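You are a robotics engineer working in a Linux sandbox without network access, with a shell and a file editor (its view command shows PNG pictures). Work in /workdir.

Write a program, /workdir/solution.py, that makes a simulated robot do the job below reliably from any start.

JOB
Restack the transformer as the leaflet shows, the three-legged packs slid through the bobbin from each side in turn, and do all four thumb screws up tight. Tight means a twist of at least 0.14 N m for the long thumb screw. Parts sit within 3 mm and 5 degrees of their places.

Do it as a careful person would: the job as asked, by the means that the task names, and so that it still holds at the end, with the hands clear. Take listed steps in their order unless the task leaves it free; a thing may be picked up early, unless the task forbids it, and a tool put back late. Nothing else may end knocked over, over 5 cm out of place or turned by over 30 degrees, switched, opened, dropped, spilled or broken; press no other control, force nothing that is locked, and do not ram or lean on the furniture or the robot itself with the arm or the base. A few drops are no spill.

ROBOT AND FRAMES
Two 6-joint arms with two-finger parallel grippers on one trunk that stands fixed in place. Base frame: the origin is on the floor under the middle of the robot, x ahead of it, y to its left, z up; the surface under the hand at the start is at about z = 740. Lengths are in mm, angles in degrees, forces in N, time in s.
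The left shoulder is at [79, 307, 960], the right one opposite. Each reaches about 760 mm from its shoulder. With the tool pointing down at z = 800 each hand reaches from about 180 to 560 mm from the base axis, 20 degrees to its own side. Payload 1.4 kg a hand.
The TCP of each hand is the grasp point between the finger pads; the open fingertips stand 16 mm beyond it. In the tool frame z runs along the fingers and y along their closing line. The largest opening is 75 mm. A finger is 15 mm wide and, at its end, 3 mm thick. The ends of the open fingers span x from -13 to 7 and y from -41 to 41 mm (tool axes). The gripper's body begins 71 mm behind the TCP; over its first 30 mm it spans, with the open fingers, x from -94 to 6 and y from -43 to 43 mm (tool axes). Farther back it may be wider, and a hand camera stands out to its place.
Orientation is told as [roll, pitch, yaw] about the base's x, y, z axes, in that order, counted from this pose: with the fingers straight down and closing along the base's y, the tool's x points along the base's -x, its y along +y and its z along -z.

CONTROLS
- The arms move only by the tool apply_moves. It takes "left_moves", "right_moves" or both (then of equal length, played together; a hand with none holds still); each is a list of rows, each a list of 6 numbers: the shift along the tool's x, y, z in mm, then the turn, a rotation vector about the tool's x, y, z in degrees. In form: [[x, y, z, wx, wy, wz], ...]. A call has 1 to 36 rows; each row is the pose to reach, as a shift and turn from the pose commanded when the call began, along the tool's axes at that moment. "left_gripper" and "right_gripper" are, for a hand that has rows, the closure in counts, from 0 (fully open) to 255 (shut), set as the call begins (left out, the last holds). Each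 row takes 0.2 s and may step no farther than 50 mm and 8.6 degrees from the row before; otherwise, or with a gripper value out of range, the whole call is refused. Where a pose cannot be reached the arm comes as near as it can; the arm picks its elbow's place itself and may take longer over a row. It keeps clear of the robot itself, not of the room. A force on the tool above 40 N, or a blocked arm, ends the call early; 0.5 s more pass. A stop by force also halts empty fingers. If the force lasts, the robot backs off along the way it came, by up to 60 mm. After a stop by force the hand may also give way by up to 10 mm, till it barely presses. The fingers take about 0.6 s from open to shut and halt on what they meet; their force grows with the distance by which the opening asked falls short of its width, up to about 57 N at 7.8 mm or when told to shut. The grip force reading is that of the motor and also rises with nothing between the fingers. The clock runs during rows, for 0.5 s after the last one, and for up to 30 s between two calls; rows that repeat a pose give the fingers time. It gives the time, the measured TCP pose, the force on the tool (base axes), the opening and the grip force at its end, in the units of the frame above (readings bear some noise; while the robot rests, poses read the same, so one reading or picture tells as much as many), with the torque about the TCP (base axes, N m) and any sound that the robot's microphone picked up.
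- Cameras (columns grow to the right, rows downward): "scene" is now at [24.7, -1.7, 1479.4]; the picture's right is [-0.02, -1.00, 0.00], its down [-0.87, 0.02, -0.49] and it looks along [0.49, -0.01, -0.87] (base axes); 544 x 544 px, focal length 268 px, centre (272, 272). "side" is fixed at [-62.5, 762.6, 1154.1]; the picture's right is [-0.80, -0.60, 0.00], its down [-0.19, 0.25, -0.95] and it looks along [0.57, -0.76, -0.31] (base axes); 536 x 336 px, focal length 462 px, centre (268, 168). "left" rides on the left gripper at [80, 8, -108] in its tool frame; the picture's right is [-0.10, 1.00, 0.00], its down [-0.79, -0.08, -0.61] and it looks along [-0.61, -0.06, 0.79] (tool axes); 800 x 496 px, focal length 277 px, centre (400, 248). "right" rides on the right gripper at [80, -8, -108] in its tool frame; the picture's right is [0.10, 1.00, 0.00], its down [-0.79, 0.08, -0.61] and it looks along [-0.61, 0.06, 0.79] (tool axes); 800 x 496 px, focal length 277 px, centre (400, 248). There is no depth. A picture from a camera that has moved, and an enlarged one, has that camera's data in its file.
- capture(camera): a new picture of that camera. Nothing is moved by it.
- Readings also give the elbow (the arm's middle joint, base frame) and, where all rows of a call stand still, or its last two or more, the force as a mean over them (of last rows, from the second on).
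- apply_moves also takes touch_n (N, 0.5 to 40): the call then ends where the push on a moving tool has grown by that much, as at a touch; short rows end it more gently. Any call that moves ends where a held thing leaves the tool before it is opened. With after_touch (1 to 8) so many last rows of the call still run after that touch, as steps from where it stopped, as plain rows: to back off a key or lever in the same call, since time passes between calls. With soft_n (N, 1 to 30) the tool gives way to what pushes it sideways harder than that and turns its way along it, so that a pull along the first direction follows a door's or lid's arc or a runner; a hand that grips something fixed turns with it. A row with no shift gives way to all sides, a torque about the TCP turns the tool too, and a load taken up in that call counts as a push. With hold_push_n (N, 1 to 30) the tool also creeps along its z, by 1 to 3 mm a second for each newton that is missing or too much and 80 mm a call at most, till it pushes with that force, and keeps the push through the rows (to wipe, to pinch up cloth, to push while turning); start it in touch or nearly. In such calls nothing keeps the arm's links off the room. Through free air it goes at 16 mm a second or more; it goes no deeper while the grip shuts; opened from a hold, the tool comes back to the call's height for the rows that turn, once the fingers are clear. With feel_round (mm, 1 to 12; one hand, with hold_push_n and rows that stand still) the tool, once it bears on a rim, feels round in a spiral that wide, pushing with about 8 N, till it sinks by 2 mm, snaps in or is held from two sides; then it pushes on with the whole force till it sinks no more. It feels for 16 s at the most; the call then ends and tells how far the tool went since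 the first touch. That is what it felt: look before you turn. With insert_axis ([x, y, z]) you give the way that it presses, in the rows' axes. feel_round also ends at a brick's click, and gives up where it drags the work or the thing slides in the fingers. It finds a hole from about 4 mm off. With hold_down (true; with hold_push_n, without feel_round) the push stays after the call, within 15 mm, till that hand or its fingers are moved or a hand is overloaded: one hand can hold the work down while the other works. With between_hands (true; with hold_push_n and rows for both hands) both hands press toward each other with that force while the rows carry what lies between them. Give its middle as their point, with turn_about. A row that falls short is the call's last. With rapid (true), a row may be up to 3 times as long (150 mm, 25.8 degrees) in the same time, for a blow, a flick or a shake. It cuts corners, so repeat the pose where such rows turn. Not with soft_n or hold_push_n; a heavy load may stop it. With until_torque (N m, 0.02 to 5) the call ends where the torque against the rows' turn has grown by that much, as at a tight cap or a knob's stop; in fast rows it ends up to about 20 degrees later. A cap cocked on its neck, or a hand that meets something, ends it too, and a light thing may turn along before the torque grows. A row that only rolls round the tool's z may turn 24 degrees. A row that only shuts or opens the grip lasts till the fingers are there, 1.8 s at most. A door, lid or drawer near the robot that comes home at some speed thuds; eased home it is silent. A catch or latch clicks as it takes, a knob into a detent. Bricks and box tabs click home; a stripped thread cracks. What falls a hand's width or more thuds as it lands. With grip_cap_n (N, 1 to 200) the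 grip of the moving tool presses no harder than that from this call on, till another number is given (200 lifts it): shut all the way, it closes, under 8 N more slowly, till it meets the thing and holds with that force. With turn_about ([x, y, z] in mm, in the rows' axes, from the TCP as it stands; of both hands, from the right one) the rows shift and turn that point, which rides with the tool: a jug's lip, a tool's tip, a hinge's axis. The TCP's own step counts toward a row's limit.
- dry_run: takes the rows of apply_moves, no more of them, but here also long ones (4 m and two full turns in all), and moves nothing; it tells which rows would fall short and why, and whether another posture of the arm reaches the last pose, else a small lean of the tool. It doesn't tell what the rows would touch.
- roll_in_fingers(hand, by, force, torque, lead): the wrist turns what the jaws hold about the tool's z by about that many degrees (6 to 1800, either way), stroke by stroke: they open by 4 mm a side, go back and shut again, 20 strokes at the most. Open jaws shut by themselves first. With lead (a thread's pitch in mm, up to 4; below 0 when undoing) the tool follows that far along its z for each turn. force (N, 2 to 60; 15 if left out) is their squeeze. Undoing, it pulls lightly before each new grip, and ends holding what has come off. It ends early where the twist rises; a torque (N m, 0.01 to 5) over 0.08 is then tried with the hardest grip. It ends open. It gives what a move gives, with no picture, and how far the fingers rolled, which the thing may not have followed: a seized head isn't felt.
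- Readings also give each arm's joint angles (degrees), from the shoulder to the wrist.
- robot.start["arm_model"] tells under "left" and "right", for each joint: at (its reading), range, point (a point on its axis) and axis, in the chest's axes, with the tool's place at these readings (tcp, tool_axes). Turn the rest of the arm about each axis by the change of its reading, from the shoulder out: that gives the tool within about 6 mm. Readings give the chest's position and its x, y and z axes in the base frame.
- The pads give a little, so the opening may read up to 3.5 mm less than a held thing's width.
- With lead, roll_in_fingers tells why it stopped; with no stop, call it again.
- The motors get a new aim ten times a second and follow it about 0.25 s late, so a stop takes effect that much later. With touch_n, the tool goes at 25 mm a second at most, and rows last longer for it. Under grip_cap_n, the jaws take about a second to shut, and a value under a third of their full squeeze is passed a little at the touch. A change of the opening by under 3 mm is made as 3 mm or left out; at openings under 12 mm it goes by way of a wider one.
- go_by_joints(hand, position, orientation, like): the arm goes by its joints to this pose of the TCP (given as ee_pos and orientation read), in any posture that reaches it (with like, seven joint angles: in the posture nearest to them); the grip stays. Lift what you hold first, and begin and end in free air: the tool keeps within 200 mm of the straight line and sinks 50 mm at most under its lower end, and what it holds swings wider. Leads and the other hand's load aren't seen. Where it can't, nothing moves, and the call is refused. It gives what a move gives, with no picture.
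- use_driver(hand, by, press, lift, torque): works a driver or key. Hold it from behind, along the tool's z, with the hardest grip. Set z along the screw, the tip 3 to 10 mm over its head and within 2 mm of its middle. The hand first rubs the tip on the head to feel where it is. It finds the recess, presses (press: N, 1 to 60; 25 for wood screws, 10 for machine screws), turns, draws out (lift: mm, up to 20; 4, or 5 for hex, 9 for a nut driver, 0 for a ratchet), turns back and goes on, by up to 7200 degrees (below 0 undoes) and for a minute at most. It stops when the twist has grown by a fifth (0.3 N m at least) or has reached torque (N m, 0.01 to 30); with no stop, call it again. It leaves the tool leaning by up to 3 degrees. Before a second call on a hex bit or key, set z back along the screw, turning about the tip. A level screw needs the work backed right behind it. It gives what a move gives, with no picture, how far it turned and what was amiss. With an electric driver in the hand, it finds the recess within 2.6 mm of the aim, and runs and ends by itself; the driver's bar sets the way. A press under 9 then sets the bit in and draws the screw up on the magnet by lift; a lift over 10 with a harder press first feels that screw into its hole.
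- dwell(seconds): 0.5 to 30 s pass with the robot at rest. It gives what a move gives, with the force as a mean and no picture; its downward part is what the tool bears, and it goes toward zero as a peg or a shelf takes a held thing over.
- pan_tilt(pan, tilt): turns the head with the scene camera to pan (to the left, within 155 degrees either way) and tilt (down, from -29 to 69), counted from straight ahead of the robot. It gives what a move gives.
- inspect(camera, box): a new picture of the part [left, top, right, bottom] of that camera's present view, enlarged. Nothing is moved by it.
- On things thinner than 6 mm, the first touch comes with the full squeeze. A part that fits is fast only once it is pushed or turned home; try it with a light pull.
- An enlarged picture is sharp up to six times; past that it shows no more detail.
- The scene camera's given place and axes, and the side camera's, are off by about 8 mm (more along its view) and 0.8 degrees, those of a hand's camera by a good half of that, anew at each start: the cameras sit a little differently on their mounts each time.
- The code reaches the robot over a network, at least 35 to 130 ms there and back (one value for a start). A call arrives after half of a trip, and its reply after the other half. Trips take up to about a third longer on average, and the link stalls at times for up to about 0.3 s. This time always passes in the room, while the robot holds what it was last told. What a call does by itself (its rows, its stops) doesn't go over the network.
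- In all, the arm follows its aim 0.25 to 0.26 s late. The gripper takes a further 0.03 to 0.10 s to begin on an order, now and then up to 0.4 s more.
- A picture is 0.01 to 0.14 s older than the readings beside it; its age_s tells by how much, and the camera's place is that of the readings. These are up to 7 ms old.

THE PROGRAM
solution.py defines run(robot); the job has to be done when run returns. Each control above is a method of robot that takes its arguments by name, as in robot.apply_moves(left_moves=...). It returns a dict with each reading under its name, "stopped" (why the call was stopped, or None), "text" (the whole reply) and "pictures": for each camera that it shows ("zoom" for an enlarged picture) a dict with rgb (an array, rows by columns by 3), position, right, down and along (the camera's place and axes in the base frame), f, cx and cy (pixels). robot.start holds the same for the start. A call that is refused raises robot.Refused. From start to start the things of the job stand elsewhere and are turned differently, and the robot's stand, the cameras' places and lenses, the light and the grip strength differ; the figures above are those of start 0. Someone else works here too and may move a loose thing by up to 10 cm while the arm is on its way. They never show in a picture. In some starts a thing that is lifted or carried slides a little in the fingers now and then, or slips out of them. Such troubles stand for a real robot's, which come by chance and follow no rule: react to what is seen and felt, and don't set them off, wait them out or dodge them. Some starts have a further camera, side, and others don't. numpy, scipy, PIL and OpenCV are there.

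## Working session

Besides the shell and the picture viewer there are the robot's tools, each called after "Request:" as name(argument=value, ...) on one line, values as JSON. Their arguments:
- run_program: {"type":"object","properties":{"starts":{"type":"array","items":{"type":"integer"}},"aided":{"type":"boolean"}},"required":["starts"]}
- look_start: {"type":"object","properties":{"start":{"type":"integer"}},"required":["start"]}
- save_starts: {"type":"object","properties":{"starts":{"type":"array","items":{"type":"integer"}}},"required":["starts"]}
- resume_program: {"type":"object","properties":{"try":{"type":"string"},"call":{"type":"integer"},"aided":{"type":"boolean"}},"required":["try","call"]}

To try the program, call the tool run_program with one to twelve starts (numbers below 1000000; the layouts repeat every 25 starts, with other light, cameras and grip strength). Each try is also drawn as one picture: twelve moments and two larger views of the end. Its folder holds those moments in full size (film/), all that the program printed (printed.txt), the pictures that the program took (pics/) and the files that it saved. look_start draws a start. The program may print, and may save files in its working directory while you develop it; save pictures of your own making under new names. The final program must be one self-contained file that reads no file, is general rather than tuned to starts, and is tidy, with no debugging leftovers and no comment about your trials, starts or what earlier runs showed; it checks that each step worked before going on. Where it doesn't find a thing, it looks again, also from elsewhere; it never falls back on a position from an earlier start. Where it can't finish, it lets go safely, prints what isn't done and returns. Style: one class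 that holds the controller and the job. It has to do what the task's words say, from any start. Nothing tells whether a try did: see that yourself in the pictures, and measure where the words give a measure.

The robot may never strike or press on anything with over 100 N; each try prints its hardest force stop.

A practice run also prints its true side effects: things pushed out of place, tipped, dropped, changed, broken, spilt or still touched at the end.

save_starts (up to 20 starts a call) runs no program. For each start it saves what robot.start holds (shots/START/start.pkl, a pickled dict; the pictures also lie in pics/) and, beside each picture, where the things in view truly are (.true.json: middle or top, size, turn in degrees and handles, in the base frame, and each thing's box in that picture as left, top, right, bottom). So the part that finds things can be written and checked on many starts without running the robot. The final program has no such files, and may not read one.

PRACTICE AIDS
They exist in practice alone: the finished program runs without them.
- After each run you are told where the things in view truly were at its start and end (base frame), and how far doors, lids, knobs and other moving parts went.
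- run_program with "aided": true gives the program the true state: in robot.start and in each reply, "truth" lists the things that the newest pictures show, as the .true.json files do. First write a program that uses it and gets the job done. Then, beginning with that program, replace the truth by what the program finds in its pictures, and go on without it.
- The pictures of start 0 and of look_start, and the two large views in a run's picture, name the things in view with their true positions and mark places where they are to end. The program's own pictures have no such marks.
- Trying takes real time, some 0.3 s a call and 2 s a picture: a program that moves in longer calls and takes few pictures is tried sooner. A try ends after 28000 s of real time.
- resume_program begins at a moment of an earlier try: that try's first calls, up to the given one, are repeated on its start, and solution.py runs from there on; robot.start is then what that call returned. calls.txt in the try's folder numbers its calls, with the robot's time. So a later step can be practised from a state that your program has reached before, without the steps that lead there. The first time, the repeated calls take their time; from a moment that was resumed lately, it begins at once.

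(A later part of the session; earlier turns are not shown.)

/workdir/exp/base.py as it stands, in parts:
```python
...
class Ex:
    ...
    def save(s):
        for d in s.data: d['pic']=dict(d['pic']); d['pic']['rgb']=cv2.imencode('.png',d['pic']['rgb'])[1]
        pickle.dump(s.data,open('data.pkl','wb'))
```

Request:
run_program(starts=[300,301,302,303,304,305,306,307,308,309,310,311])

```text
start 300: the program ran to its end; ended at 2053 s after 1170 calls; force stops 0; side effects: none; picture: runs/048_start300/film.png
truly, at the start (base frame, mm): wound bobbin middle [403.0, 68.0, 779.0], turned -15.0 degrees; straight core pack middle [415.0, 285.0, 763.0], turned -90.0 degrees; three-legged core pack middle [415.0, -135.0, 763.0], turned -90.0 degrees; straight core pack middle [415.0, -225.0, 763.0], turned -90.0 degrees; three-legged core pack middle [415.0, 195.0, 763.0], turned 90.0 degrees; straight core pack middle [520.0, 285.0, 763.0], turned -90.0 degrees; three-legged core pack middle [520.0, -135.0, 763.0], turned -90.0 degrees; straight core pack middle [520.0, -225.0, 763.0], turned -90.0 degrees; three-legged core pack middle [520.0, 195.0, 763.0], turned 90.0 degrees; clamp bracket middle [506.0, -349.0, 759.0], turned -158.0 degrees; clamp bracket middle [526.0, 440.0, 754.0], turned 172.0 degrees; long thumb screw middle [669.0, -81.0, 753.0], turned 0.0 degrees; long thumb screw middle [645.0, -159.0, 758.0], turned -40.0 degrees; long thumb screw middle [659.0, -13.0, 754.0], turned -26.0 degrees; long thumb screw middle [588.0, -223.0, 758.0], turned -163.0 degrees; transformer parts board middle [500.0, 30.0, 766.0], turned -90.0 degrees
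truly, at the end (base frame, mm): wound bobbin middle [511.0, 30.0, 791.0], turned 90.0 degrees; straight core pack middle [511.0, 52.0, 778.0], turned -90.0 degrees; three-legged core pack middle [511.0, 24.0, 778.0], turned -90.0 degrees; straight core pack middle [511.0, 8.0, 786.0], turned -90.0 degrees; three-legged core pack middle [511.0, 35.0, 786.0], turned 90.0 degrees; straight core pack middle [511.0, 52.0, 794.0], turned -90.0 degrees; three-legged core pack middle [511.0, 24.0, 794.0], turned -90.0 degrees; straight core pack middle [511.0, 8.0, 802.0], turned -91.0 degrees; three-legged core pack middle [511.0, 36.0, 802.0], turned 90.0 degrees; clamp bracket middle [510.0, 5.0, 813.0], turned -90.0 degrees; clamp bracket middle [511.0, 54.0, 813.0], turned 90.0 degrees; long thumb screw middle [538.0, 8.0, 801.0], turned 24.0 degrees; long thumb screw middle [483.0, 52.0, 801.0], turned -165.0 degrees; long thumb screw middle [483.0, 8.0, 801.0], turned 50.0 degrees; long thumb screw middle [538.0, 52.0, 801.0], turned 51.0 degrees; khaki work shorts middle [478.0, -694.0, 775.0], its own corners (two of the hem, then the upper outer ends) [[465.0, -742.0, 741.0], [586.0, -734.0, 741.0], [595.0, -626.0, 744.0], [447.0, -602.0, 743.0]], the middle of its top edge [551.0, -673.0, 741.0], 17% lying open

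start 301: the program ran to its end; ended at 2067 s after 1121 calls; force stops 0; side effects: none; picture: runs/048_start301/film.png
truly, at the start (base frame, mm): wound bobbin middle [261.0, 6.0, 779.0], turned 18.0 degrees; straight core pack middle [315.0, 185.0, 763.0], turned -90.0 degrees; three-legged core pack middle [315.0, -235.0, 763.0], turned -90.0 degrees; straight core pack middle [315.0, -325.0, 763.0], turned -90.0 degrees; three-legged core pack middle [315.0, 96.0, 763.0], turned 90.0 degrees; straight core pack middle [420.0, 185.0, 763.0], turned -90.0 degrees; three-legged core pack middle [420.0, -235.0, 763.0], turned -90.0 degrees; straight core pack middle [420.0, -325.0, 763.0], turned -90.0 degrees; three-legged core pack middle [420.0, 96.0, 763.0], turned 90.0 degrees; clamp bracket middle [252.0, -395.0, 759.0], turned -18.0 degrees; clamp bracket middle [435.0, 294.0, 759.0], turned 74.0 degrees; long thumb screw middle [429.0, -290.0, 758.0], turned -109.0 degrees; long thumb screw middle [595.0, -59.0, 746.0], turned 42.0 degrees; long thumb screw middle [312.0, -383.0, 758.0], turned -119.0 degrees; long thumb screw middle [496.0, -344.0, 758.0], turned -141.0 degrees; transformer foot middle [410.0, -70.0, 763.0], turned -90.0 degrees
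truly, at the end (base frame, mm): wound bobbin middle [410.0, -70.0, 791.0], turned 90.0 degrees; straight core pack middle [410.0, -48.0, 794.0], turned -90.0 degrees; three-legged core pack middle [410.0, -76.0, 794.0], turned -90.0 degrees; straight core pack middle [410.0, -92.0, 786.0], turned 90.0 degrees; three-legged core pack middle [410.0, -64.0, 802.0], turned 90.0 degrees; straight core pack middle [410.0, -48.0, 778.0], turned -90.0 degrees; three-legged core pack middle [410.0, -75.0, 778.0], turned -90.0 degrees; straight core pack middle [410.0, -92.0, 802.0], turned 90.0 degrees; three-legged core pack middle [410.0, -64.0, 786.0], turned 90.0 degrees; clamp bracket middle [410.0, -95.0, 813.0], turned -90.0 degrees; clamp bracket middle [410.0, -45.0, 813.0], turned 90.0 degrees; long thumb screw middle [437.0, -48.0, 801.0], turned 16.0 degrees; long thumb screw middle [382.0, -48.0, 801.0], turned -21.0 degrees; long thumb screw middle [437.0, -92.0, 801.0], turned -170.0 degrees; long thumb screw middle [382.0, -92.0, 801.0], turned 140.0 degrees; towel middle [423.0, 650.0, 760.0], its own corners [[353.0, 693.0, 741.0], [310.0, 598.0, 756.0], [568.0, 609.0, 741.0], [519.0, 739.0, 741.0]], 28% lying open

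start 302: the program ran to its end; ended at 1756 s after 962 calls; force stops 0; side effects: none; picture: runs/048_start302/film.png
truly, at the start (base frame, mm): wound bobbin middle [420.0, 115.0, 779.0], turned -86.0 degrees; straight core pack middle [415.0, 285.0, 763.0], turned -90.0 degrees; three-legged core pack middle [415.0, -135.0, 763.0], turned -90.0 degrees; straight core pack middle [415.0, -225.0, 763.0], turned -90.0 degrees; three-legged core pack middle [415.0, 196.0, 763.0], turned 90.0 degrees; straight core pack middle [520.0, 285.0, 763.0], turned -90.0 degrees; three-legged core pack middle [520.0, -135.0, 763.0], turned -90.0 degrees; straight core pack middle [520.0, -225.0, 763.0], turned -90.0 degrees; three-legged core pack middle [520.0, 196.0, 763.0], turned 90.0 degrees; clamp bracket middle [528.0, -378.0, 747.0], turned 81.0 degrees; clamp bracket middle [438.0, 346.0, 759.0], turned -38.0 degrees; long thumb screw middle [578.0, -260.0, 758.0], turned -49.0 degrees; long thumb screw middle [476.0, -267.0, 758.0], turned -52.0 degrees; long thumb screw middle [345.0, -276.0, 754.0], turned 156.0 degrees; long thumb screw middle [529.0, -251.0, 758.0], turned 78.0 degrees; transformer parts board middle [500.0, 30.0, 766.0], turned -90.0 degrees
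truly, at the end (base frame, mm): wound bobbin middle [510.0, 30.0, 791.0], turned -90.0 degrees; straight core pack middle [510.0, 52.0, 794.0], turned -91.0 degrees; three-legged core pack middle [510.0, 25.0, 778.0], turned -91.0 degrees; straight core pack middle [510.0, 8.0, 786.0], turned -91.0 degrees; three-legged core pack middle [510.0, 36.0, 786.0], turned 89.0 degrees; straight core pack middle [510.0, 52.0, 778.0], turned -90.0 degrees; three-legged core pack middle [510.0, 25.0, 794.0], turned -90.0 degrees; straight core pack middle [510.0, 8.0, 802.0], turned -91.0 degrees; three-legged core pack middle [510.0, 36.0, 802.0], turned 89.0 degrees; clamp bracket middle [510.0, 55.0, 813.0], turned 89.0 degrees; clamp bracket middle [510.0, 6.0, 813.0], turned -91.0 degrees; long thumb screw middle [483.0, 9.0, 801.0], turned 69.0 degrees; long thumb screw middle [538.0, 52.0, 801.0], turned 159.0 degrees; long thumb screw middle [538.0, 8.0, 801.0], turned 146.0 degrees; long thumb screw middle [483.0, 53.0, 801.0], turned 35.0 degrees; khaki work shorts middle [479.0, -694.0, 775.0], its own corners (two of the hem, then the upper outer ends) [[465.0, -742.0, 741.0], [586.0, -734.0, 741.0], [596.0, -626.0, 744.0], [447.0, -602.0, 743.0]], the middle of its top edge [551.0, -672.0, 741.0], 17% lying open

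start 303: the program ran to its end; ended at 2034 s after 1150 calls; force stops 0; side effects: none; picture: runs/048_start303/film.png
truly, at the start (base frame, mm): wound bobbin middle [405.0, 49.0, 779.0], turned -14.0 degrees; straight core pack middle [415.0, 285.0, 763.0], turned -90.0 degrees; three-legged core pack middle [415.0, -135.0, 763.0], turned -90.0 degrees; straight core pack middle [415.0, -225.0, 763.0], turned -90.0 degrees; three-legged core pack middle [415.0, 195.0, 763.0], turned 90.0 degrees; straight core pack middle [520.0, 285.0, 763.0], turned -90.0 degrees; three-legged core pack middle [520.0, -135.0, 763.0], turned -90.0 degrees; straight core pack middle [520.0, -225.0, 763.0], turned -90.0 degrees; three-legged core pack middle [520.0, 195.0, 763.0], turned 90.0 degrees; clamp bracket middle [498.0, -334.0, 759.0], turned 125.0 degrees; clamp bracket middle [416.0, 383.0, 759.0], turned 18.0 degrees; long thumb screw middle [655.0, -265.0, 754.0], turned -18.0 degrees; long thumb screw middle [556.0, -264.0, 758.0], turned 15.0 degrees; long thumb screw middle [626.0, 86.0, 758.0], turned 27.0 degrees; long thumb screw middle [510.0, -192.0, 758.0], turned -112.0 degrees
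truly, at the end (base frame, mm): wound bobbin middle [511.0, 30.0, 791.0], turned 90.0 degrees; straight core pack middle [510.0, 52.0, 778.0], turned -90.0 degrees; three-legged core pack middle [510.0, 25.0, 778.0], turned -90.0 degrees; straight core pack middle [510.0, 8.0, 802.0], turned -90.0 degrees; three-legged core pack middle [510.0, 36.0, 786.0], turned 90.0 degrees; straight core pack middle [510.0, 52.0, 794.0], turned -90.0 degrees; three-legged core pack middle [510.0, 25.0, 794.0], turned -90.0 degrees; straight core pack middle [510.0, 8.0, 786.0], turned -90.0 degrees; three-legged core pack middle [510.0, 36.0, 802.0], turned 90.0 degrees; clamp bracket middle [510.0, 6.0, 813.0], turned -90.0 degrees; clamp bracket middle [510.0, 55.0, 813.0], turned 90.0 degrees; long thumb screw middle [483.0, 8.0, 801.0], turned -162.0 degrees; long thumb screw middle [538.0, 8.0, 801.0], turned 117.0 degrees; long thumb screw middle [483.0, 52.0, 801.0], turned 136.0 degrees; long thumb screw middle [538.0, 52.0, 801.0], turned 140.0 degrees; khaki work shorts middle [478.0, -694.0, 775.0], its own corners (two of the hem, then the upper outer ends) [[465.0, -742.0, 741.0], [586.0, -734.0, 741.0], [595.0, -626.0, 744.0], [447.0, -602.0, 743.0]], the middle of its top edge [551.0, -673.0, 741.0], 17% lying open

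start 304: the program ran to its end; ended at 1838 s after 1067 calls; force stops 0; side effects: none; picture: runs/048_start304/film.png
truly, at the start (base frame, mm): wound bobbin middle [310.0, 20.0, 779.0], turned -50.0 degrees; straight core pack middle [315.0, 285.0, 763.0], turned -90.0 degrees; three-legged core pack middle [315.0, -135.0, 763.0], turned -90.0 degrees; straight core pack middle [315.0, -225.0, 763.0], turned -90.0 degrees; three-legged core pack middle [315.0, 195.0, 763.0], turned 90.0 degrees; straight core pack middle [420.0, 285.0, 763.0], turned -90.0 degrees; three-legged core pack middle [420.0, -135.0, 763.0], turned -90.0 degrees; straight core pack middle [420.0, -225.0, 763.0], turned -90.0 degrees; three-legged core pack middle [420.0, 195.0, 763.0], turned 90.0 degrees; clamp bracket middle [353.0, -379.0, 755.0], turned 156.0 degrees; clamp bracket middle [292.0, 403.0, 759.0], turned -78.0 degrees; long thumb screw middle [378.0, -262.0, 758.0], turned 7.0 degrees; long thumb screw middle [266.0, -286.0, 758.0], turned -179.0 degrees; long thumb screw middle [574.0, 40.0, 746.0], turned -11.0 degrees; long thumb screw middle [332.0, -257.0, 758.0], turned 119.0 degrees; transformer foot middle [410.0, 30.0, 763.0], turned -90.0 degrees
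truly, at the end (base frame, mm): wound bobbin middle [410.0, 30.0, 791.0], turned -90.0 degrees; straight core pack middle [410.0, 52.0, 794.0], turned 90.0 degrees; three-legged core pack middle [410.0, 25.0, 794.0], turned -90.0 degrees; straight core pack middle [410.0, 8.0, 802.0], turned 90.0 degrees; three-legged core pack middle [410.0, 36.0, 802.0], turned 90.0 degrees; straight core pack middle [410.0, 52.0, 778.0], turned 90.0 degrees; three-legged core pack middle [410.0, 25.0, 778.0], turned -90.0 degrees; straight core pack middle [410.0, 8.0, 786.0], turned 90.0 degrees; three-legged core pack middle [410.0, 36.0, 786.0], turned 90.0 degrees; clamp bracket middle [411.0, 55.0, 813.0], turned 89.0 degrees; clamp bracket middle [410.0, 5.0, 813.0], turned -90.0 degrees; long thumb screw middle [438.0, 8.0, 801.0], turned 132.0 degrees; long thumb screw middle [438.0, 52.0, 801.0], turned 149.0 degrees; long thumb screw middle [383.0, 8.0, 801.0], turned 49.0 degrees; long thumb screw middle [383.0, 52.0, 801.0], turned -170.0 degrees; khaki work shorts middle [378.0, -694.0, 775.0], its own corners (two of the hem, then the upper outer ends) [[365.0, -742.0, 741.0], [486.0, -734.0, 741.0], [495.0, -626.0, 744.0], [347.0, -602.0, 743.0]], the middle of its top edge [451.0, -673.0, 741.0], 17% lying open

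start 305: the program ran to its end; ended at 1904 s after 1010 calls; force stops 0; side effects: none; picture: runs/048_start305/film.png
truly, at the start (base frame, mm): wound bobbin middle [443.0, 238.0, 779.0], turned 180.0 degrees; straight core pack middle [315.0, 385.0, 763.0], turned -90.0 degrees; three-legged core pack middle [315.0, -35.0, 763.0], turned -90.0 degrees; straight core pack middle [315.0, -125.0, 763.0], turned -90.0 degrees; three-legged core pack middle [315.0, 295.0, 763.0], turned 90.0 degrees; straight core pack middle [420.0, 385.0, 763.0], turned -90.0 degrees; three-legged core pack middle [420.0, -35.0, 763.0], turned -90.0 degrees; straight core pack middle [420.0, -125.0, 763.0], turned -90.0 degrees; three-legged core pack middle [420.0, 295.0, 763.0], turned 90.0 degrees; clamp bracket middle [298.0, -245.0, 759.0], turned -165.0 degrees; clamp bracket middle [370.0, 554.0, 747.0], turned -56.0 degrees; long thumb screw middle [531.0, 243.0, 758.0], turned -20.0 degrees; long thumb screw middle [493.0, -196.0, 758.0], turned 136.0 degrees; long thumb screw middle [554.0, -50.0, 754.0], turned -97.0 degrees; long thumb screw middle [555.0, -198.0, 754.0], turned -43.0 degrees; transformer foot middle [410.0, 130.0, 763.0], turned -90.0 degrees
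truly, at the end (base frame, mm): wound bobbin middle [409.0, 130.0, 791.0], turned -90.0 degrees; straight core pack middle [410.0, 152.0, 794.0], turned 90.0 degrees; three-legged core pack middle [409.0, 125.0, 794.0], turned -90.0 degrees; straight core pack middle [409.0, 108.0, 802.0], turned -90.0 degrees; three-legged core pack middle [410.0, 136.0, 802.0], turned 90.0 degrees; straight core pack middle [410.0, 152.0, 778.0], turned 90.0 degrees; three-legged core pack middle [410.0, 125.0, 778.0], turned -90.0 degrees; straight core pack middle [409.0, 108.0, 786.0], turned -90.0 degrees; three-legged core pack middle [410.0, 136.0, 786.0], turned 90.0 degrees; clamp bracket middle [409.0, 106.0, 813.0], turned -90.0 degrees; clamp bracket middle [410.0, 155.0, 813.0], turned 90.0 degrees; long thumb screw middle [437.0, 108.0, 801.0], turned 16.0 degrees; long thumb screw middle [382.0, 152.0, 801.0], turned 171.0 degrees; long thumb screw middle [382.0, 108.0, 801.0], turned 75.0 degrees; long thumb screw middle [437.0, 152.0, 801.0], turned -131.0 degrees; khaki work shorts middle [378.0, -594.0, 775.0], its own corners (two of the hem, then the upper outer ends) [[365.0, -642.0, 741.0], [486.0, -634.0, 741.0], [495.0, -526.0, 744.0], [347.0, -502.0, 743.0]], the middle of its top edge [451.0, -573.0, 741.0], 17% lying open

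start 306: the program ran to its end; ended at 1923 s after 1063 calls; force stops 0; side effects: none; picture: runs/048_start306/film.png
truly, at the start (base frame, mm): wound bobbin middle [318.0, 151.0, 779.0], turned 92.0 degrees; straight core pack middle [315.0, 335.0, 763.0], turned -90.0 degrees; three-legged core pack middle [315.0, -85.0, 763.0], turned -90.0 degrees; straight core pack middle [315.0, -175.0, 763.0], turned -90.0 degrees; three-legged core pack middle [315.0, 246.0, 763.0], turned 90.0 degrees; straight core pack middle [420.0, 335.0, 763.0], turned -90.0 degrees; three-legged core pack middle [420.0, -85.0, 763.0], turned -90.0 degrees; straight core pack middle [420.0, -175.0, 763.0], turned -90.0 degrees; three-legged core pack middle [420.0, 246.0, 763.0], turned 90.0 degrees; clamp bracket middle [478.0, -283.0, 759.0], turned -168.0 degrees; clamp bracket middle [446.0, 474.0, 758.0], turned 52.0 degrees; long thumb screw middle [566.0, 1.0, 753.0], turned -24.0 degrees; long thumb screw middle [488.0, -86.0, 758.0], turned 39.0 degrees; long thumb screw middle [222.0, -27.0, 746.0], turned 166.0 degrees; long thumb screw middle [293.0, -137.0, 758.0], turned -98.0 degrees; transformer foot middle [410.0, 80.0, 763.0], turned -90.0 degrees
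truly, at the end (base frame, mm): wound bobbin middle [410.0, 80.0, 791.0], turned 89.0 degrees; straight core pack middle [411.0, 102.0, 794.0], turned 89.0 degrees; three-legged core pack middle [410.0, 74.0, 794.0], turned -91.0 degrees; straight core pack middle [410.0, 58.0, 802.0], turned -90.0 degrees; three-legged core pack middle [410.0, 85.0, 802.0], turned 90.0 degrees; straight core pack middle [410.0, 102.0, 778.0], turned 89.0 degrees; three-legged core pack middle [410.0, 75.0, 778.0], turned -91.0 degrees; straight core pack middle [410.0, 58.0, 786.0], turned -91.0 degrees; three-legged core pack middle [410.0, 85.0, 786.0], turned 89.0 degrees; clamp bracket middle [410.0, 55.0, 813.0], turned -90.0 degrees; clamp bracket middle [410.0, 105.0, 813.0], turned 90.0 degrees; long thumb screw middle [438.0, 102.0, 801.0], turned -1.0 degrees; long thumb screw middle [383.0, 102.0, 801.0], turned 102.0 degrees; long thumb screw middle [382.0, 58.0, 801.0], turned -96.0 degrees; long thumb screw middle [437.0, 58.0, 801.0], turned -172.0 degrees; khaki work shorts middle [379.0, -644.0, 775.0], its own corners (two of the hem, then the upper outer ends) [[365.0, -692.0, 741.0], [486.0, -684.0, 741.0], [496.0, -576.0, 744.0], [347.0, -552.0, 743.0]], the middle of its top edge [451.0, -622.0, 741.0], 17% lying open

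start 307: the program ran to its end; ended at 1999 s after 1140 calls; force stops 0; side effects: none; picture: runs/048_start307/film.png
truly, at the start (base frame, mm): wound bobbin middle [545.0, 184.0, 779.0], turned -85.0 degrees; straight core pack middle [415.0, 335.0, 763.0], turned -90.0 degrees; three-legged core pack middle [415.0, -85.0, 763.0], turned -90.0 degrees; straight core pack middle [415.0, -175.0, 763.0], turned -90.0 degrees; three-legged core pack middle [415.0, 245.0, 763.0], turned 90.0 degrees; straight core pack middle [520.0, 335.0, 763.0], turned -90.0 degrees; three-legged core pack middle [520.0, -85.0, 763.0], turned -90.0 degrees; straight core pack middle [520.0, -175.0, 763.0], turned -90.0 degrees; three-legged core pack middle [520.0, 245.0, 763.0], turned 90.0 degrees; clamp bracket middle [564.0, -322.0, 756.0], turned 153.0 degrees; clamp bracket middle [548.0, 464.0, 759.0], turned 39.0 degrees; long thumb screw middle [666.0, -23.0, 752.0], turned 35.0 degrees; long thumb screw middle [612.0, 90.0, 758.0], turned 86.0 degrees; long thumb screw middle [456.0, -207.0, 758.0], turned 9.0 degrees; long thumb screw middle [362.0, -229.0, 758.0], turned 178.0 degrees; transformer parts board middle [500.0, 80.0, 766.0], turned -90.0 degrees
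truly, at the end (base frame, mm): wound bobbin middle [510.0, 80.0, 791.0], turned -90.0 degrees; straight core pack middle [510.0, 102.0, 778.0], turned 90.0 degrees; three-legged core pack middle [510.0, 75.0, 778.0], turned -90.0 degrees; straight core pack middle [510.0, 58.0, 802.0], turned -90.0 degrees; three-legged core pack middle [510.0, 86.0, 786.0], turned 90.0 degrees; straight core pack middle [510.0, 102.0, 794.0], turned 90.0 degrees; three-legged core pack middle [510.0, 75.0, 794.0], turned -90.0 degrees; straight core pack middle [510.0, 58.0, 786.0], turned -90.0 degrees; three-legged core pack middle [510.0, 86.0, 802.0], turned 90.0 degrees; clamp bracket middle [510.0, 56.0, 813.0], turned -90.0 degrees; clamp bracket middle [510.0, 104.0, 813.0], turned 90.0 degrees; long thumb screw middle [483.0, 58.0, 801.0], turned 48.0 degrees; long thumb screw middle [483.0, 102.0, 801.0], turned 142.0 degrees; long thumb screw middle [538.0, 102.0, 801.0], turned 133.0 degrees; long thumb screw middle [538.0, 58.0, 801.0], turned 150.0 degrees; khaki work shorts middle [478.0, -644.0, 775.0], its own corners (two of the hem, then the upper outer ends) [[465.0, -692.0, 741.0], [586.0, -684.0, 741.0], [595.0, -576.0, 744.0], [447.0, -552.0, 743.0]], the middle of its top edge [551.0, -623.0, 741.0], 17% lying open

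start 308: the program ran to its end; ended at 1119 s after 713 calls; force stops 0; side effects: none; picture: runs/048_start308/film.png
truly, at the start (base frame, mm): wound bobbin middle [492.0, 157.0, 779.0], turned -8.0 degrees; straight core pack middle [315.0, 285.0, 763.0], turned -90.0 degrees; three-legged core pack middle [315.0, -135.0, 763.0], turned -90.0 degrees; straight core pack middle [315.0, -225.0, 763.0], turned -90.0 degrees; three-legged core pack middle [315.0, 195.0, 763.0], turned 90.0 degrees; straight core pack middle [420.0, 285.0, 763.0], turned -90.0 degrees; three-legged core pack middle [420.0, -135.0, 763.0], turned -90.0 degrees; straight core pack middle [420.0, -225.0, 763.0], turned -90.0 degrees; three-legged core pack middle [420.0, 195.0, 763.0], turned 90.0 degrees; clamp bracket middle [455.0, -380.0, 747.0], turned 81.0 degrees; clamp bracket middle [388.0, 393.0, 759.0], turned 154.0 degrees; long thumb screw middle [543.0, 26.0, 763.0], turned -36.0 degrees; long thumb screw middle [556.0, -268.0, 754.0], turned -114.0 degrees; long thumb screw middle [494.0, -170.0, 758.0], turned 140.0 degrees; transformer parts board middle [400.0, 30.0, 766.0], turned -90.0 degrees; transformer foot middle [410.0, 30.0, 763.0], turned -90.0 degrees
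truly, at the end (base frame, mm): wound bobbin middle [387.0, -20.0, 796.0], turned -144.0 degrees; straight core pack middle [416.0, -8.0, 788.0], turned 34.0 degrees; three-legged core pack middle [381.0, -23.0, 792.0], turned -144.0 degrees; straight core pack middle [394.0, -80.0, 756.0], turned -76.0 degrees; three-legged core pack middle [398.0, -14.0, 799.0], turned 35.0 degrees; straight core pack middle [401.0, 35.0, 775.0], turned -120.0 degrees; three-legged core pack middle [313.0, -70.0, 756.0], turned 155.0 degrees; straight core pack middle [375.0, -46.0, 767.0], turned -90.0 degrees; three-legged core pack middle [391.0, -12.0, 784.0], turned 36.0 degrees; clamp bracket middle [301.0, 58.0, 759.0], turned -29.0 degrees; clamp bracket middle [407.0, 68.0, 771.0], turned 96.0 degrees; long thumb screw middle [543.0, 26.0, 763.0], turned -33.0 degrees; long thumb screw middle [557.0, -267.0, 753.0], turned -116.0 degrees; long thumb screw middle [494.0, -170.0, 758.0], turned 140.0 degrees; khaki work shorts middle [378.0, -694.0, 775.0], its own corners (two of the hem, then the upper outer ends) [[365.0, -742.0, 741.0], [486.0, -734.0, 741.0], [495.0, -626.0, 744.0], [347.0, -602.0, 743.0]], the middle of its top edge [451.0, -673.0, 741.0], 17% lying open; towel middle [423.0, 750.0, 760.0], its own corners [[353.0, 792.0, 741.0], [311.0, 698.0, 756.0], [568.0, 709.0, 741.0], [519.0, 838.0, 741.0]], 28% lying open
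Not done: the next bracket and all that follows it are not in place (the foot doesn't show in the left hand's picture).

start 309: the program ran to its end; ended at 2243 s after 1196 calls; force stops 0; side effects: none; picture: runs/048_start309/film.png
truly, at the start (base frame, mm): wound bobbin middle [308.0, 133.0, 779.0], turned -60.0 degrees; straight core pack middle [315.0, 385.0, 763.0], turned -90.0 degrees; three-legged core pack middle [315.0, -35.0, 763.0], turned -90.0 degrees; straight core pack middle [315.0, -125.0, 763.0], turned -90.0 degrees; three-legged core pack middle [315.0, 295.0, 763.0], turned 90.0 degrees; straight core pack middle [420.0, 385.0, 763.0], turned -90.0 degrees; three-legged core pack middle [420.0, -35.0, 763.0], turned -90.0 degrees; straight core pack middle [420.0, -125.0, 763.0], turned -90.0 degrees; three-legged core pack middle [420.0, 295.0, 763.0], turned 90.0 degrees; clamp bracket middle [508.0, -256.0, 759.0], turned 135.0 degrees; clamp bracket middle [348.0, 496.0, 759.0], turned -30.0 degrees; long thumb screw middle [389.0, -198.0, 758.0], turned -74.0 degrees; long thumb screw middle [274.0, -95.0, 758.0], turned -75.0 degrees; transformer foot middle [410.0, 130.0, 763.0], turned -90.0 degrees; transformer parts board middle [400.0, 130.0, 766.0], turned -90.0 degrees; khaki work shorts middle [378.0, -594.0, 775.0], its own corners (two of the hem, then the upper outer ends) [[365.0, -642.0, 741.0], [486.0, -634.0, 741.0], [495.0, -526.0, 744.0], [347.0, -502.0, 743.0]], the middle of its top edge [451.0, -573.0, 741.0], 17% lying open
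truly, at the end (base frame, mm): wound bobbin middle [410.0, 130.0, 791.0], turned -90.0 degrees; straight core pack middle [410.0, 152.0, 794.0], turned 90.0 degrees; three-legged core pack middle [409.0, 124.0, 794.0], turned -90.0 degrees; straight core pack middle [409.0, 108.0, 802.0], turned -90.0 degrees; three-legged core pack middle [409.0, 135.0, 802.0], turned 90.0 degrees; straight core pack middle [410.0, 152.0, 778.0], turned 89.0 degrees; three-legged core pack middle [409.0, 124.0, 778.0], turned -91.0 degrees; straight core pack middle [409.0, 108.0, 786.0], turned -90.0 degrees; three-legged core pack middle [410.0, 135.0, 786.0], turned 89.0 degrees; clamp bracket middle [409.0, 154.0, 813.0], turned 90.0 degrees; clamp bracket middle [409.0, 105.0, 813.0], turned -90.0 degrees; long thumb screw middle [437.0, 108.0, 801.0], turned 65.0 degrees; long thumb screw middle [382.0, 108.0, 801.0], turned -160.0 degrees; long thumb screw middle [437.0, 152.0, 801.0], turned 143.0 degrees; long thumb screw middle [382.0, 152.0, 801.0], turned 171.0 degrees; khaki work shorts middle [378.0, -594.0, 775.0], its own corners (two of the hem, then the upper outer ends) [[365.0, -642.0, 741.0], [486.0, -634.0, 741.0], [495.0, -526.0, 744.0], [347.0, -502.0, 743.0]], the middle of its top edge [451.0, -573.0, 741.0], 17% lying open

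start 310: the program ran to its end; ended at 1994 s after 1119 calls; force stops 0; side effects: none; picture: runs/048_start310/film.png
truly, at the start (base frame, mm): wound bobbin middle [507.0, -50.0, 779.0], turned -167.0 degrees; straight core pack middle [315.0, 185.0, 763.0], turned -90.0 degrees; three-legged core pack middle [315.0, -235.0, 763.0], turned -90.0 degrees; straight core pack middle [315.0, -325.0, 763.0], turned -90.0 degrees; three-legged core pack middle [315.0, 96.0, 763.0], turned 90.0 degrees; straight core pack middle [420.0, 185.0, 763.0], turned -90.0 degrees; three-legged core pack middle [420.0, -235.0, 763.0], turned -90.0 degrees; straight core pack middle [420.0, -325.0, 763.0], turned -90.0 degrees; three-legged core pack middle [420.0, 96.0, 763.0], turned 90.0 degrees; clamp bracket middle [410.0, -426.0, 759.0], turned 100.0 degrees; clamp bracket middle [310.0, 349.0, 747.0], turned -82.0 degrees; long thumb screw middle [564.0, 6.0, 753.0], turned -28.0 degrees; long thumb screw middle [527.0, -384.0, 758.0], turned 99.0 degrees; long thumb screw middle [499.0, -287.0, 761.0], turned 56.0 degrees; long thumb screw middle [490.0, -262.0, 758.0], turned 18.0 degrees; towel middle [423.0, 650.0, 760.0], its own corners [[353.0, 693.0, 741.0], [310.0, 598.0, 756.0], [568.0, 609.0, 741.0], [519.0, 739.0, 741.0]], 28% lying open
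truly, at the end (base frame, mm): wound bobbin middle [410.0, -69.0, 791.0], turned -90.0 degrees; straight core pack middle [410.0, -47.0, 794.0], turned -90.0 degrees; three-legged core pack middle [410.0, -75.0, 794.0], turned -90.0 degrees; straight core pack middle [410.0, -91.0, 786.0], turned 90.0 degrees; three-legged core pack middle [410.0, -63.0, 802.0], turned 90.0 degrees; straight core pack middle [410.0, -47.0, 778.0], turned -90.0 degrees; three-legged core pack middle [410.0, -75.0, 778.0], turned -90.0 degrees; straight core pack middle [410.0, -91.0, 802.0], turned 90.0 degrees; three-legged core pack middle [410.0, -64.0, 786.0], turned 90.0 degrees; clamp bracket middle [409.0, -45.0, 813.0], turned 89.0 degrees; clamp bracket middle [410.0, -94.0, 813.0], turned -90.0 degrees; long thumb screw middle [382.0, -47.0, 801.0], turned 23.0 degrees; long thumb screw middle [437.0, -47.0, 801.0], turned 37.0 degrees; long thumb screw middle [382.0, -91.0, 801.0], turned -85.0 degrees; long thumb screw middle [437.0, -91.0, 801.0], turned 135.0 degrees; towel middle [423.0, 650.0, 760.0], its own corners [[353.0, 693.0, 741.0], [310.0, 598.0, 756.0], [568.0, 609.0, 741.0], [519.0, 739.0, 741.0]], 28% lying open

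start 311: the program ran to its end; ended at 1949 s after 1026 calls; force stops 0; side effects: none; picture: runs/048_start311/film.png
truly, at the start (base frame, mm): wound bobbin middle [561.0, -42.0, 779.0], turned 127.0 degrees; straight core pack middle [365.0, 235.0, 763.0], turned -90.0 degrees; three-legged core pack middle [365.0, -185.0, 763.0], turned -90.0 degrees; straight core pack middle [365.0, -275.0, 763.0], turned -90.0 degrees; three-legged core pack middle [365.0, 145.0, 763.0], turned 90.0 degrees; straight core pack middle [470.0, 235.0, 763.0], turned -90.0 degrees; three-legged core pack middle [470.0, -185.0, 763.0], turned -90.0 degrees; straight core pack middle [470.0, -275.0, 763.0], turned -90.0 degrees; three-legged core pack middle [470.0, 145.0, 763.0], turned 90.0 degrees; clamp bracket middle [565.0, -382.0, 759.0], turned 75.0 degrees; clamp bracket middle [481.0, 369.0, 759.0], turned -22.0 degrees; long thumb screw middle [297.0, -326.0, 754.0], turned 92.0 degrees; long thumb screw middle [534.0, -234.0, 758.0], turned -86.0 degrees; long thumb screw middle [623.0, -150.0, 746.0], turned 22.0 degrees; long thumb screw middle [439.0, -328.0, 758.0], turned 27.0 degrees; transformer parts board middle [450.0, -20.0, 766.0], turned -90.0 degrees
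truly, at the end (base frame, mm): wound bobbin middle [461.0, -19.0, 791.0], turned 90.0 degrees; straight core pack middle [460.0, 3.0, 794.0], turned -90.0 degrees; three-legged core pack middle [460.0, -25.0, 794.0], turned -90.0 degrees; straight core pack middle [461.0, -42.0, 802.0], turned 91.0 degrees; three-legged core pack middle [461.0, -14.0, 802.0], turned 90.0 degrees; straight core pack middle [460.0, 3.0, 778.0], turned -90.0 degrees; three-legged core pack middle [460.0, -25.0, 778.0], turned -90.0 degrees; straight core pack middle [460.0, -42.0, 786.0], turned -90.0 degrees; three-legged core pack middle [460.0, -14.0, 786.0], turned 90.0 degrees; clamp bracket middle [460.0, 5.0, 813.0], turned 90.0 degrees; clamp bracket middle [461.0, -44.0, 813.0], turned -89.0 degrees; long thumb screw middle [433.0, -42.0, 801.0], turned 139.0 degrees; long thumb screw middle [488.0, 2.0, 801.0], turned -40.0 degrees; long thumb screw middle [433.0, 2.0, 801.0], turned -5.0 degrees; long thumb screw middle [488.0, -42.0, 801.0], turned 122.0 degrees; khaki work shorts middle [428.0, -744.0, 775.0], its own corners (two of the hem, then the upper outer ends) [[415.0, -792.0, 741.0], [536.0, -784.0, 741.0], [545.0, -676.0, 744.0], [397.0, -652.0, 743.0]], the middle of its top edge [501.0, -723.0, 741.0], 17% lying open
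```

```bash
cd /workdir; cmp solution.py tmp/solution_v12.py && echo same; ls runs/048_start308 runs/048_start308/film; cat runs/048_start308/printed.txt | tail -20; for d in runs/048_start3*; do echo "$d $(wc -l < $d/calls.txt) left_tool=$(grep -c 'left the tool' $d/calls.txt) thud=$(grep -ci thud $d/calls.txt)"; done; tail -5 runs/048_start308/calls.txt | cut -c1-400
```

```text
same
runs/048_start308:
calls.txt
film
film.png
pics
printed.txt
solution.py

runs/048_start308/film:
00_0s.png
01_60s.png
02_97s.png
03_140s.png
04_198s.png
05_279s.png
06_354s.png
07_491s.png
08_694s.png
09_860s.png
10_1009s.png
11_1119s.png
Not done: the next bracket and all that follows it are not in place (the foot doesn't show in the left hand's picture).
runs/048_start300 1170 left_tool=0 thud=0
runs/048_start301 1121 left_tool=0 thud=0
runs/048_start302 962 left_tool=0 thud=0
runs/048_start303 1150 left_tool=0 thud=0
runs/048_start304 1067 left_tool=0 thud=0
runs/048_start305 1010 left_tool=0 thud=0
runs/048_start306 1063 left_tool=0 thud=0
runs/048_start307 1140 left_tool=0 thud=0
runs/048_start308 713 left_tool=0 thud=0
runs/048_start309 1196 left_tool=0 thud=0
runs/048_start310 1119 left_tool=0 thud=0
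runs/048_start311 1025 left_tool=0 thud=0
709 1111.8 s apply_moves
710 1113.3 s apply_moves
711 1114.5 s apply_moves
712 1115.7 s apply_moves
713 1119.3 s apply_moves
```

View /workdir/runs/048_start308/film.png

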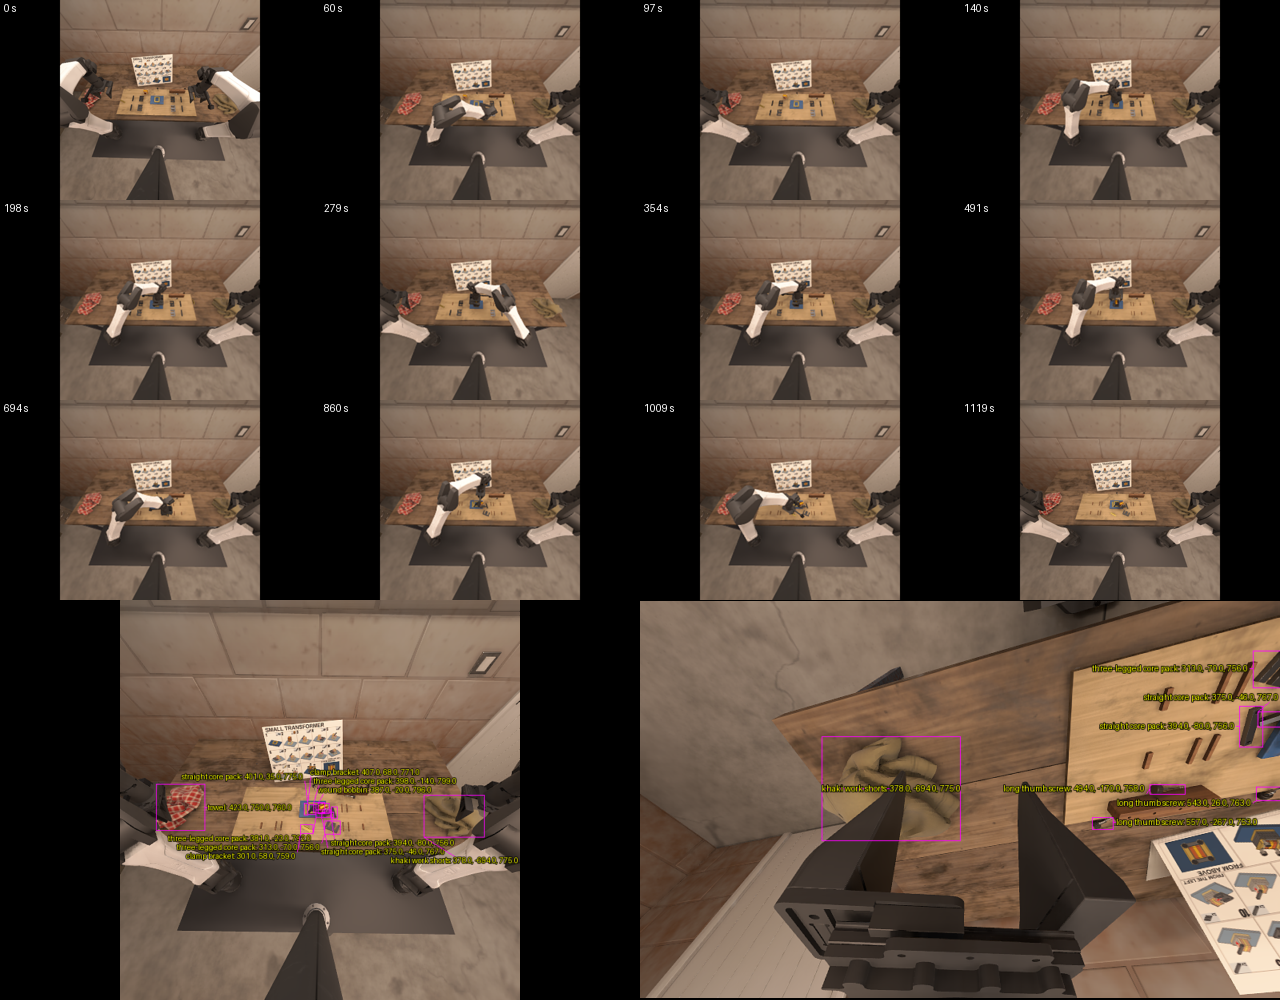

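```bash
cd /workdir; ls runs/048_start308/pics | grep png | tr '\n' ' ' | cut -c1-6000; echo; grep -v apply_moves runs/048_start308/calls.txt | tail -130 | tr '\n' ';'
```

```text
000_left.png 000_right.png 000_scene.png 000_side.png 007_scene.png 008_zoom.png 009_zoom.png 010_zoom.png 011_zoom.png 012_zoom.png 013_zoom.png 014_zoom.png 018_zoom.png 020_zoom.png 021_zoom.png 024_zoom.png 027_zoom.png 029_zoom.png 032_zoom.png 038_zoom.png 040_zoom.png 041_zoom.png 044_zoom.png 047_zoom.png 049_zoom.png 052_zoom.png 058_zoom.png 060_zoom.png 064_zoom.png 066_zoom.png 074_zoom.png 076_zoom.png 080_zoom.png 086_zoom.png 088_zoom.png 094_zoom.png 099_zoom.png 102_zoom.png 105_zoom.png 108_zoom.png 112_zoom.png 115_zoom.png 117_zoom.png 122_zoom.png 124_zoom.png 127_zoom.png 130_zoom.png 136_zoom.png 141_zoom.png 146_zoom.png 150_zoom.png 153_zoom.png 157_zoom.png 159_zoom.png 161_zoom.png 166_zoom.png 168_zoom.png 172_zoom.png 175_zoom.png 177_zoom.png 180_zoom.png 183_zoom.png 185_zoom.png 191_zoom.png 193_zoom.png 195_zoom.png 200_zoom.png 204_zoom.png 209_zoom.png 211_zoom.png 216_zoom.png 218_zoom.png 221_zoom.png 223_zoom.png 225_zoom.png 229_zoom.png 231_zoom.png 234_zoom.png 238_zoom.png 240_zoom.png 244_zoom.png 246_zoom.png 249_zoom.png 253_zoom.png 257_zoom.png 262_zoom.png 264_zoom.png 268_zoom.png 270_zoom.png 272_zoom.png 275_zoom.png 278_zoom.png 282_zoom.png 284_zoom.png 287_zoom.png 290_zoom.png 292_zoom.png 297_zoom.png 299_zoom.png 301_zoom.png 303_zoom.png 305_zoom.png 309_zoom.png 314_zoom.png 316_zoom.png 320_zoom.png 322_zoom.png 324_zoom.png 326_zoom.png 328_zoom.png 333_zoom.png 335_zoom.png 338_zoom.png 341_zoom.png 343_zoom.png 352_zoom.png 355_zoom.png 357_zoom.png 361_zoom.png 363_zoom.png 365_zoom.png 367_zoom.png 372_zoom.png 376_zoom.png 378_zoom.png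 383_zoom.png 386_zoom.png 395_zoom.png 397_zoom.png 401_zoom.png 404_zoom.png 406_zoom.png 408_zoom.png 410_zoom.png 414_zoom.png 418_zoom.png 419_zoom.png 420_zoom.png 421_zoom.png 422_zoom.png 423_zoom.png 428_zoom.png 430_zoom.png 435_zoom.png 437_zoom.png 447_zoom.png 449_zoom.png 456_zoom.png 458_zoom.png 461_zoom.png 464_zoom.png 472_zoom.png 473_zoom.png 474_zoom.png 475_zoom.png 476_zoom.png 477_zoom.png 480_zoom.png 482_zoom.png 488_zoom.png 491_zoom.png 494_zoom.png 497_zoom.png 503_zoom.png 504_zoom.png 505_zoom.png 506_zoom.png 507_zoom.png 508_zoom.png 511_zoom.png 513_zoom.png 518_zoom.png 521_zoom.png 524_zoom.png 527_zoom.png 533_zoom.png 534_zoom.png 535_zoom.png 536_zoom.png 537_zoom.png 538_zoom.png 541_zoom.png 543_zoom.png 547_zoom.png 550_zoom.png 553_zoom.png 556_zoom.png 562_zoom.png 563_zoom.png 564_zoom.png 565_zoom.png 566_zoom.png 567_zoom.png 570_zoom.png 572_zoom.png 576_zoom.png 578_zoom.png 582_zoom.png 585_zoom.png 591_zoom.png 592_zoom.png 593_zoom.png 594_zoom.png 595_zoom.png 596_zoom.png 599_zoom.png 601_zoom.png 605_zoom.png 607_zoom.png 610_zoom.png 614_zoom.png 620_zoom.png 621_zoom.png 622_zoom.png 623_zoom.png 624_zoom.png 625_zoom.png 628_zoom.png 630_zoom.png 637_zoom.png 639_zoom.png 642_zoom.png 645_zoom.png 652_zoom.png 653_zoom.png 654_zoom.png 655_zoom.png 656_zoom.png 657_zoom.png 660_zoom.png 662_zoom.png 666_zoom.png 668_zoom.png 671_zoom.png 674_zoom.png 680_zoom.png 681_zoom.png 682_zoom.png 683_zoom.png 684_zoom.png 685_zoom.png 689_zoom.png 691_zoom.png 695_zoom.png 697_zoom.png 700_zoom.png 703_zoom.png 709_zoom.png 710_zoom.png 711_zoom.png 712_zoom.png 713_zoom.png 714_zoom.png 717_zoom.png 719_zoom.png 723_zoom.png 725_zoom.png 729_zoom.png 732_zoom.png 739_zoom.png 740_zoom.png 741_zoom.png 742_zoom.png 743_zoom.png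 744_zoom.png 747_zoom.png 749_zoom.png 753_zoom.png 755_zoom.png 758_zoom.png 760_zoom.png 

420 691.7 s inspect;427 704.1 s inspect;428 704.2 s inspect;429 704.4 s inspect;430 704.5 s inspect;431 704.6 s inspect;432 704.7 s inspect;435 716.6 s inspect;437 719.2 s inspect;443 728.4 s inspect;445 732.6 s inspect;448 735.4 s inspect;449 736.6 s go_by_joints;451 740.4 s inspect;457 749.8 s inspect;458 749.9 s inspect;459 750.0 s inspect;460 750.1 s inspect;461 750.3 s inspect;462 750.4 s inspect;465 760.2 s inspect;467 763.1 s inspect;472 771.0 s inspect;474 775.1 s inspect;477 778.1 s inspect;478 779.4 s go_by_joints;480 783.2 s inspect;486 792.5 s inspect;487 792.6 s inspect;488 792.8 s inspect;489 792.9 s inspect;490 793.0 s inspect;491 793.1 s inspect;494 803.0 s inspect;496 805.7 s inspect;500 811.9 s inspect;502 816.2 s inspect;505 818.9 s inspect;506 820.1 s go_by_joints;508 823.9 s inspect;514 833.3 s inspect;515 833.4 s inspect;516 833.5 s inspect;517 833.6 s inspect;518 833.8 s inspect;519 833.9 s inspect;522 844.3 s inspect;524 847.1 s inspect;528 853.4 s inspect;530 857.6 s inspect;533 860.3 s inspect;534 861.7 s go_by_joints;536 865.6 s inspect;542 875.2 s inspect;543 875.3 s inspect;544 875.4 s inspect;545 875.5 s inspect;546 875.7 s inspect;547 875.8 s inspect;550 886.7 s inspect;552 889.5 s inspect;556 895.4 s inspect;558 899.3 s inspect;561 902.0 s inspect;562 903.1 s go_by_joints;564 906.8 s inspect;570 916.2 s inspect;571 916.3 s inspect;572 916.4 s inspect;573 916.5 s inspect;574 916.6 s inspect;575 916.8 s inspect;578 927.1 s inspect;580 929.9 s inspect;587 940.8 s inspect;589 944.9 s inspect;592 947.5 s inspect;593 948.7 s go_by_joints;595 952.3 s inspect;601 961.4 s inspect;602 961.5 s inspect;603 961.6 s inspect;604 961.7 s inspect;605 961.8 s inspect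;606 962.0 s inspect;609 971.0 s inspect;611 973.5 s inspect;615 979.4 s inspect;617 983.4 s inspect;620 986.1 s inspect;621 987.3 s go_by_joints;623 991.2 s inspect;629 1000.5 s inspect;630 1000.6 s inspect;631 1000.7 s inspect;632 1000.9 s inspect;633 1001.0 s inspect;634 1001.1 s inspect;637 1010.5 s inspect;639 1013.0 s inspect;643 1019.1 s inspect;645 1023.1 s inspect;648 1025.9 s inspect;649 1026.9 s go_by_joints;651 1030.5 s inspect;657 1040.1 s inspect;658 1040.2 s inspect;659 1040.3 s inspect;660 1040.4 s inspect;661 1040.5 s inspect;662 1040.7 s inspect;665 1049.0 s inspect;667 1051.4 s inspect;671 1057.4 s inspect;673 1061.3 s inspect;676 1063.9 s inspect;677 1065.1 s go_by_joints;679 1069.0 s inspect;686 1079.8 s inspect;687 1079.9 s inspect;688 1080.0 s inspect;689 1080.1 s inspect;690 1080.3 s inspect;691 1080.4 s inspect;694 1089.3 s inspect;696 1092.0 s inspect;700 1097.9 s inspect;702 1101.9 s inspect;705 1104.5 s inspect;707 1108.5 s inspect;
```

```bash
cd /workdir; python3 - <<'E'
from PIL import Image, ImageDraw
ns=[367,372,376,378,383,386,395,397,401,404,406,408,410,414,418,428,430,435,437,447]
W,H=380,260
S=Image.new('RGB',(W*5,H*4))
for i,n in enumerate(ns):
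    im=Image.open(f'runs/048_start308/pics/{n}_zoom.png').convert('RGB'); im.thumbnail((W,H))
    ImageDraw.Draw(im).text((4,4),str(n),fill=(255,255,0))
    S.paste(im,((i%5)*W,(i//5)*H))
S.save('tmp/f308.png')
E
sed -n 335,425p runs/048_start308/calls.txt | tr '\n' ';'
```

```text
335 529.1 s apply_moves;336 529.2 s inspect;337 531.9 s apply_moves;338 532.0 s inspect;339 534.4 s apply_moves;340 536.0 s apply_moves;341 538.1 s apply_moves;342 539.7 s apply_moves;343 539.8 s inspect;344 545.0 s apply_moves;345 545.1 s inspect;346 547.0 s apply_moves;347 548.7 s apply_moves;348 550.1 s apply_moves;349 551.3 s apply_moves;350 552.5 s apply_moves;351 556.1 s apply_moves;352 561.3 s apply_moves;353 562.6 s apply_moves;354 562.8 s inspect;355 565.2 s apply_moves;356 565.3 s inspect;357 567.5 s apply_moves;358 569.5 s apply_moves;359 571.2 s apply_moves;360 571.3 s inspect;361 575.3 s apply_moves;362 575.5 s inspect;363 577.6 s apply_moves;364 577.7 s inspect;365 579.6 s apply_moves;366 579.7 s inspect;367 581.6 s apply_moves;368 581.7 s inspect;369 583.1 s apply_moves;370 584.3 s apply_moves;371 585.5 s apply_moves;372 585.6 s inspect;373 587.3 s apply_moves;374 588.1 s go_by_joints;375 592.5 s apply_moves;376 592.6 s inspect;377 592.7 s inspect;378 592.8 s inspect;379 592.9 s inspect;380 593.0 s inspect;381 593.2 s inspect;382 624.0 s go_by_joints;383 628.3 s apply_moves;384 629.1 s apply_moves;385 629.2 s inspect;386 633.6 s apply_moves;387 633.7 s inspect;388 636.4 s apply_moves;389 638.0 s apply_moves;390 640.1 s apply_moves;391 641.7 s apply_moves;392 641.8 s inspect;393 647.0 s apply_moves;394 647.1 s inspect;395 649.1 s apply_moves;396 650.7 s apply_moves;397 652.1 s apply_moves;398 653.4 s apply_moves;399 654.6 s apply_moves;400 658.2 s apply_moves;401 663.2 s apply_moves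;402 664.0 s apply_moves;403 664.1 s inspect;404 666.5 s apply_moves;405 666.6 s inspect;406 668.8 s apply_moves;407 670.4 s apply_moves;408 672.1 s apply_moves;409 673.7 s apply_moves;410 675.7 s apply_moves;411 677.3 s apply_moves;412 677.4 s inspect;413 683.2 s apply_moves;414 683.4 s inspect;415 684.9 s apply_moves;416 686.1 s apply_moves;417 686.2 s inspect;418 687.5 s go_by_joints;419 691.6 s apply_moves;420 691.7 s inspect;421 693.6 s apply_moves;422 695.2 s apply_moves;423 696.4 s apply_moves;424 697.6 s apply_moves;425 698.9 s apply_moves;
```

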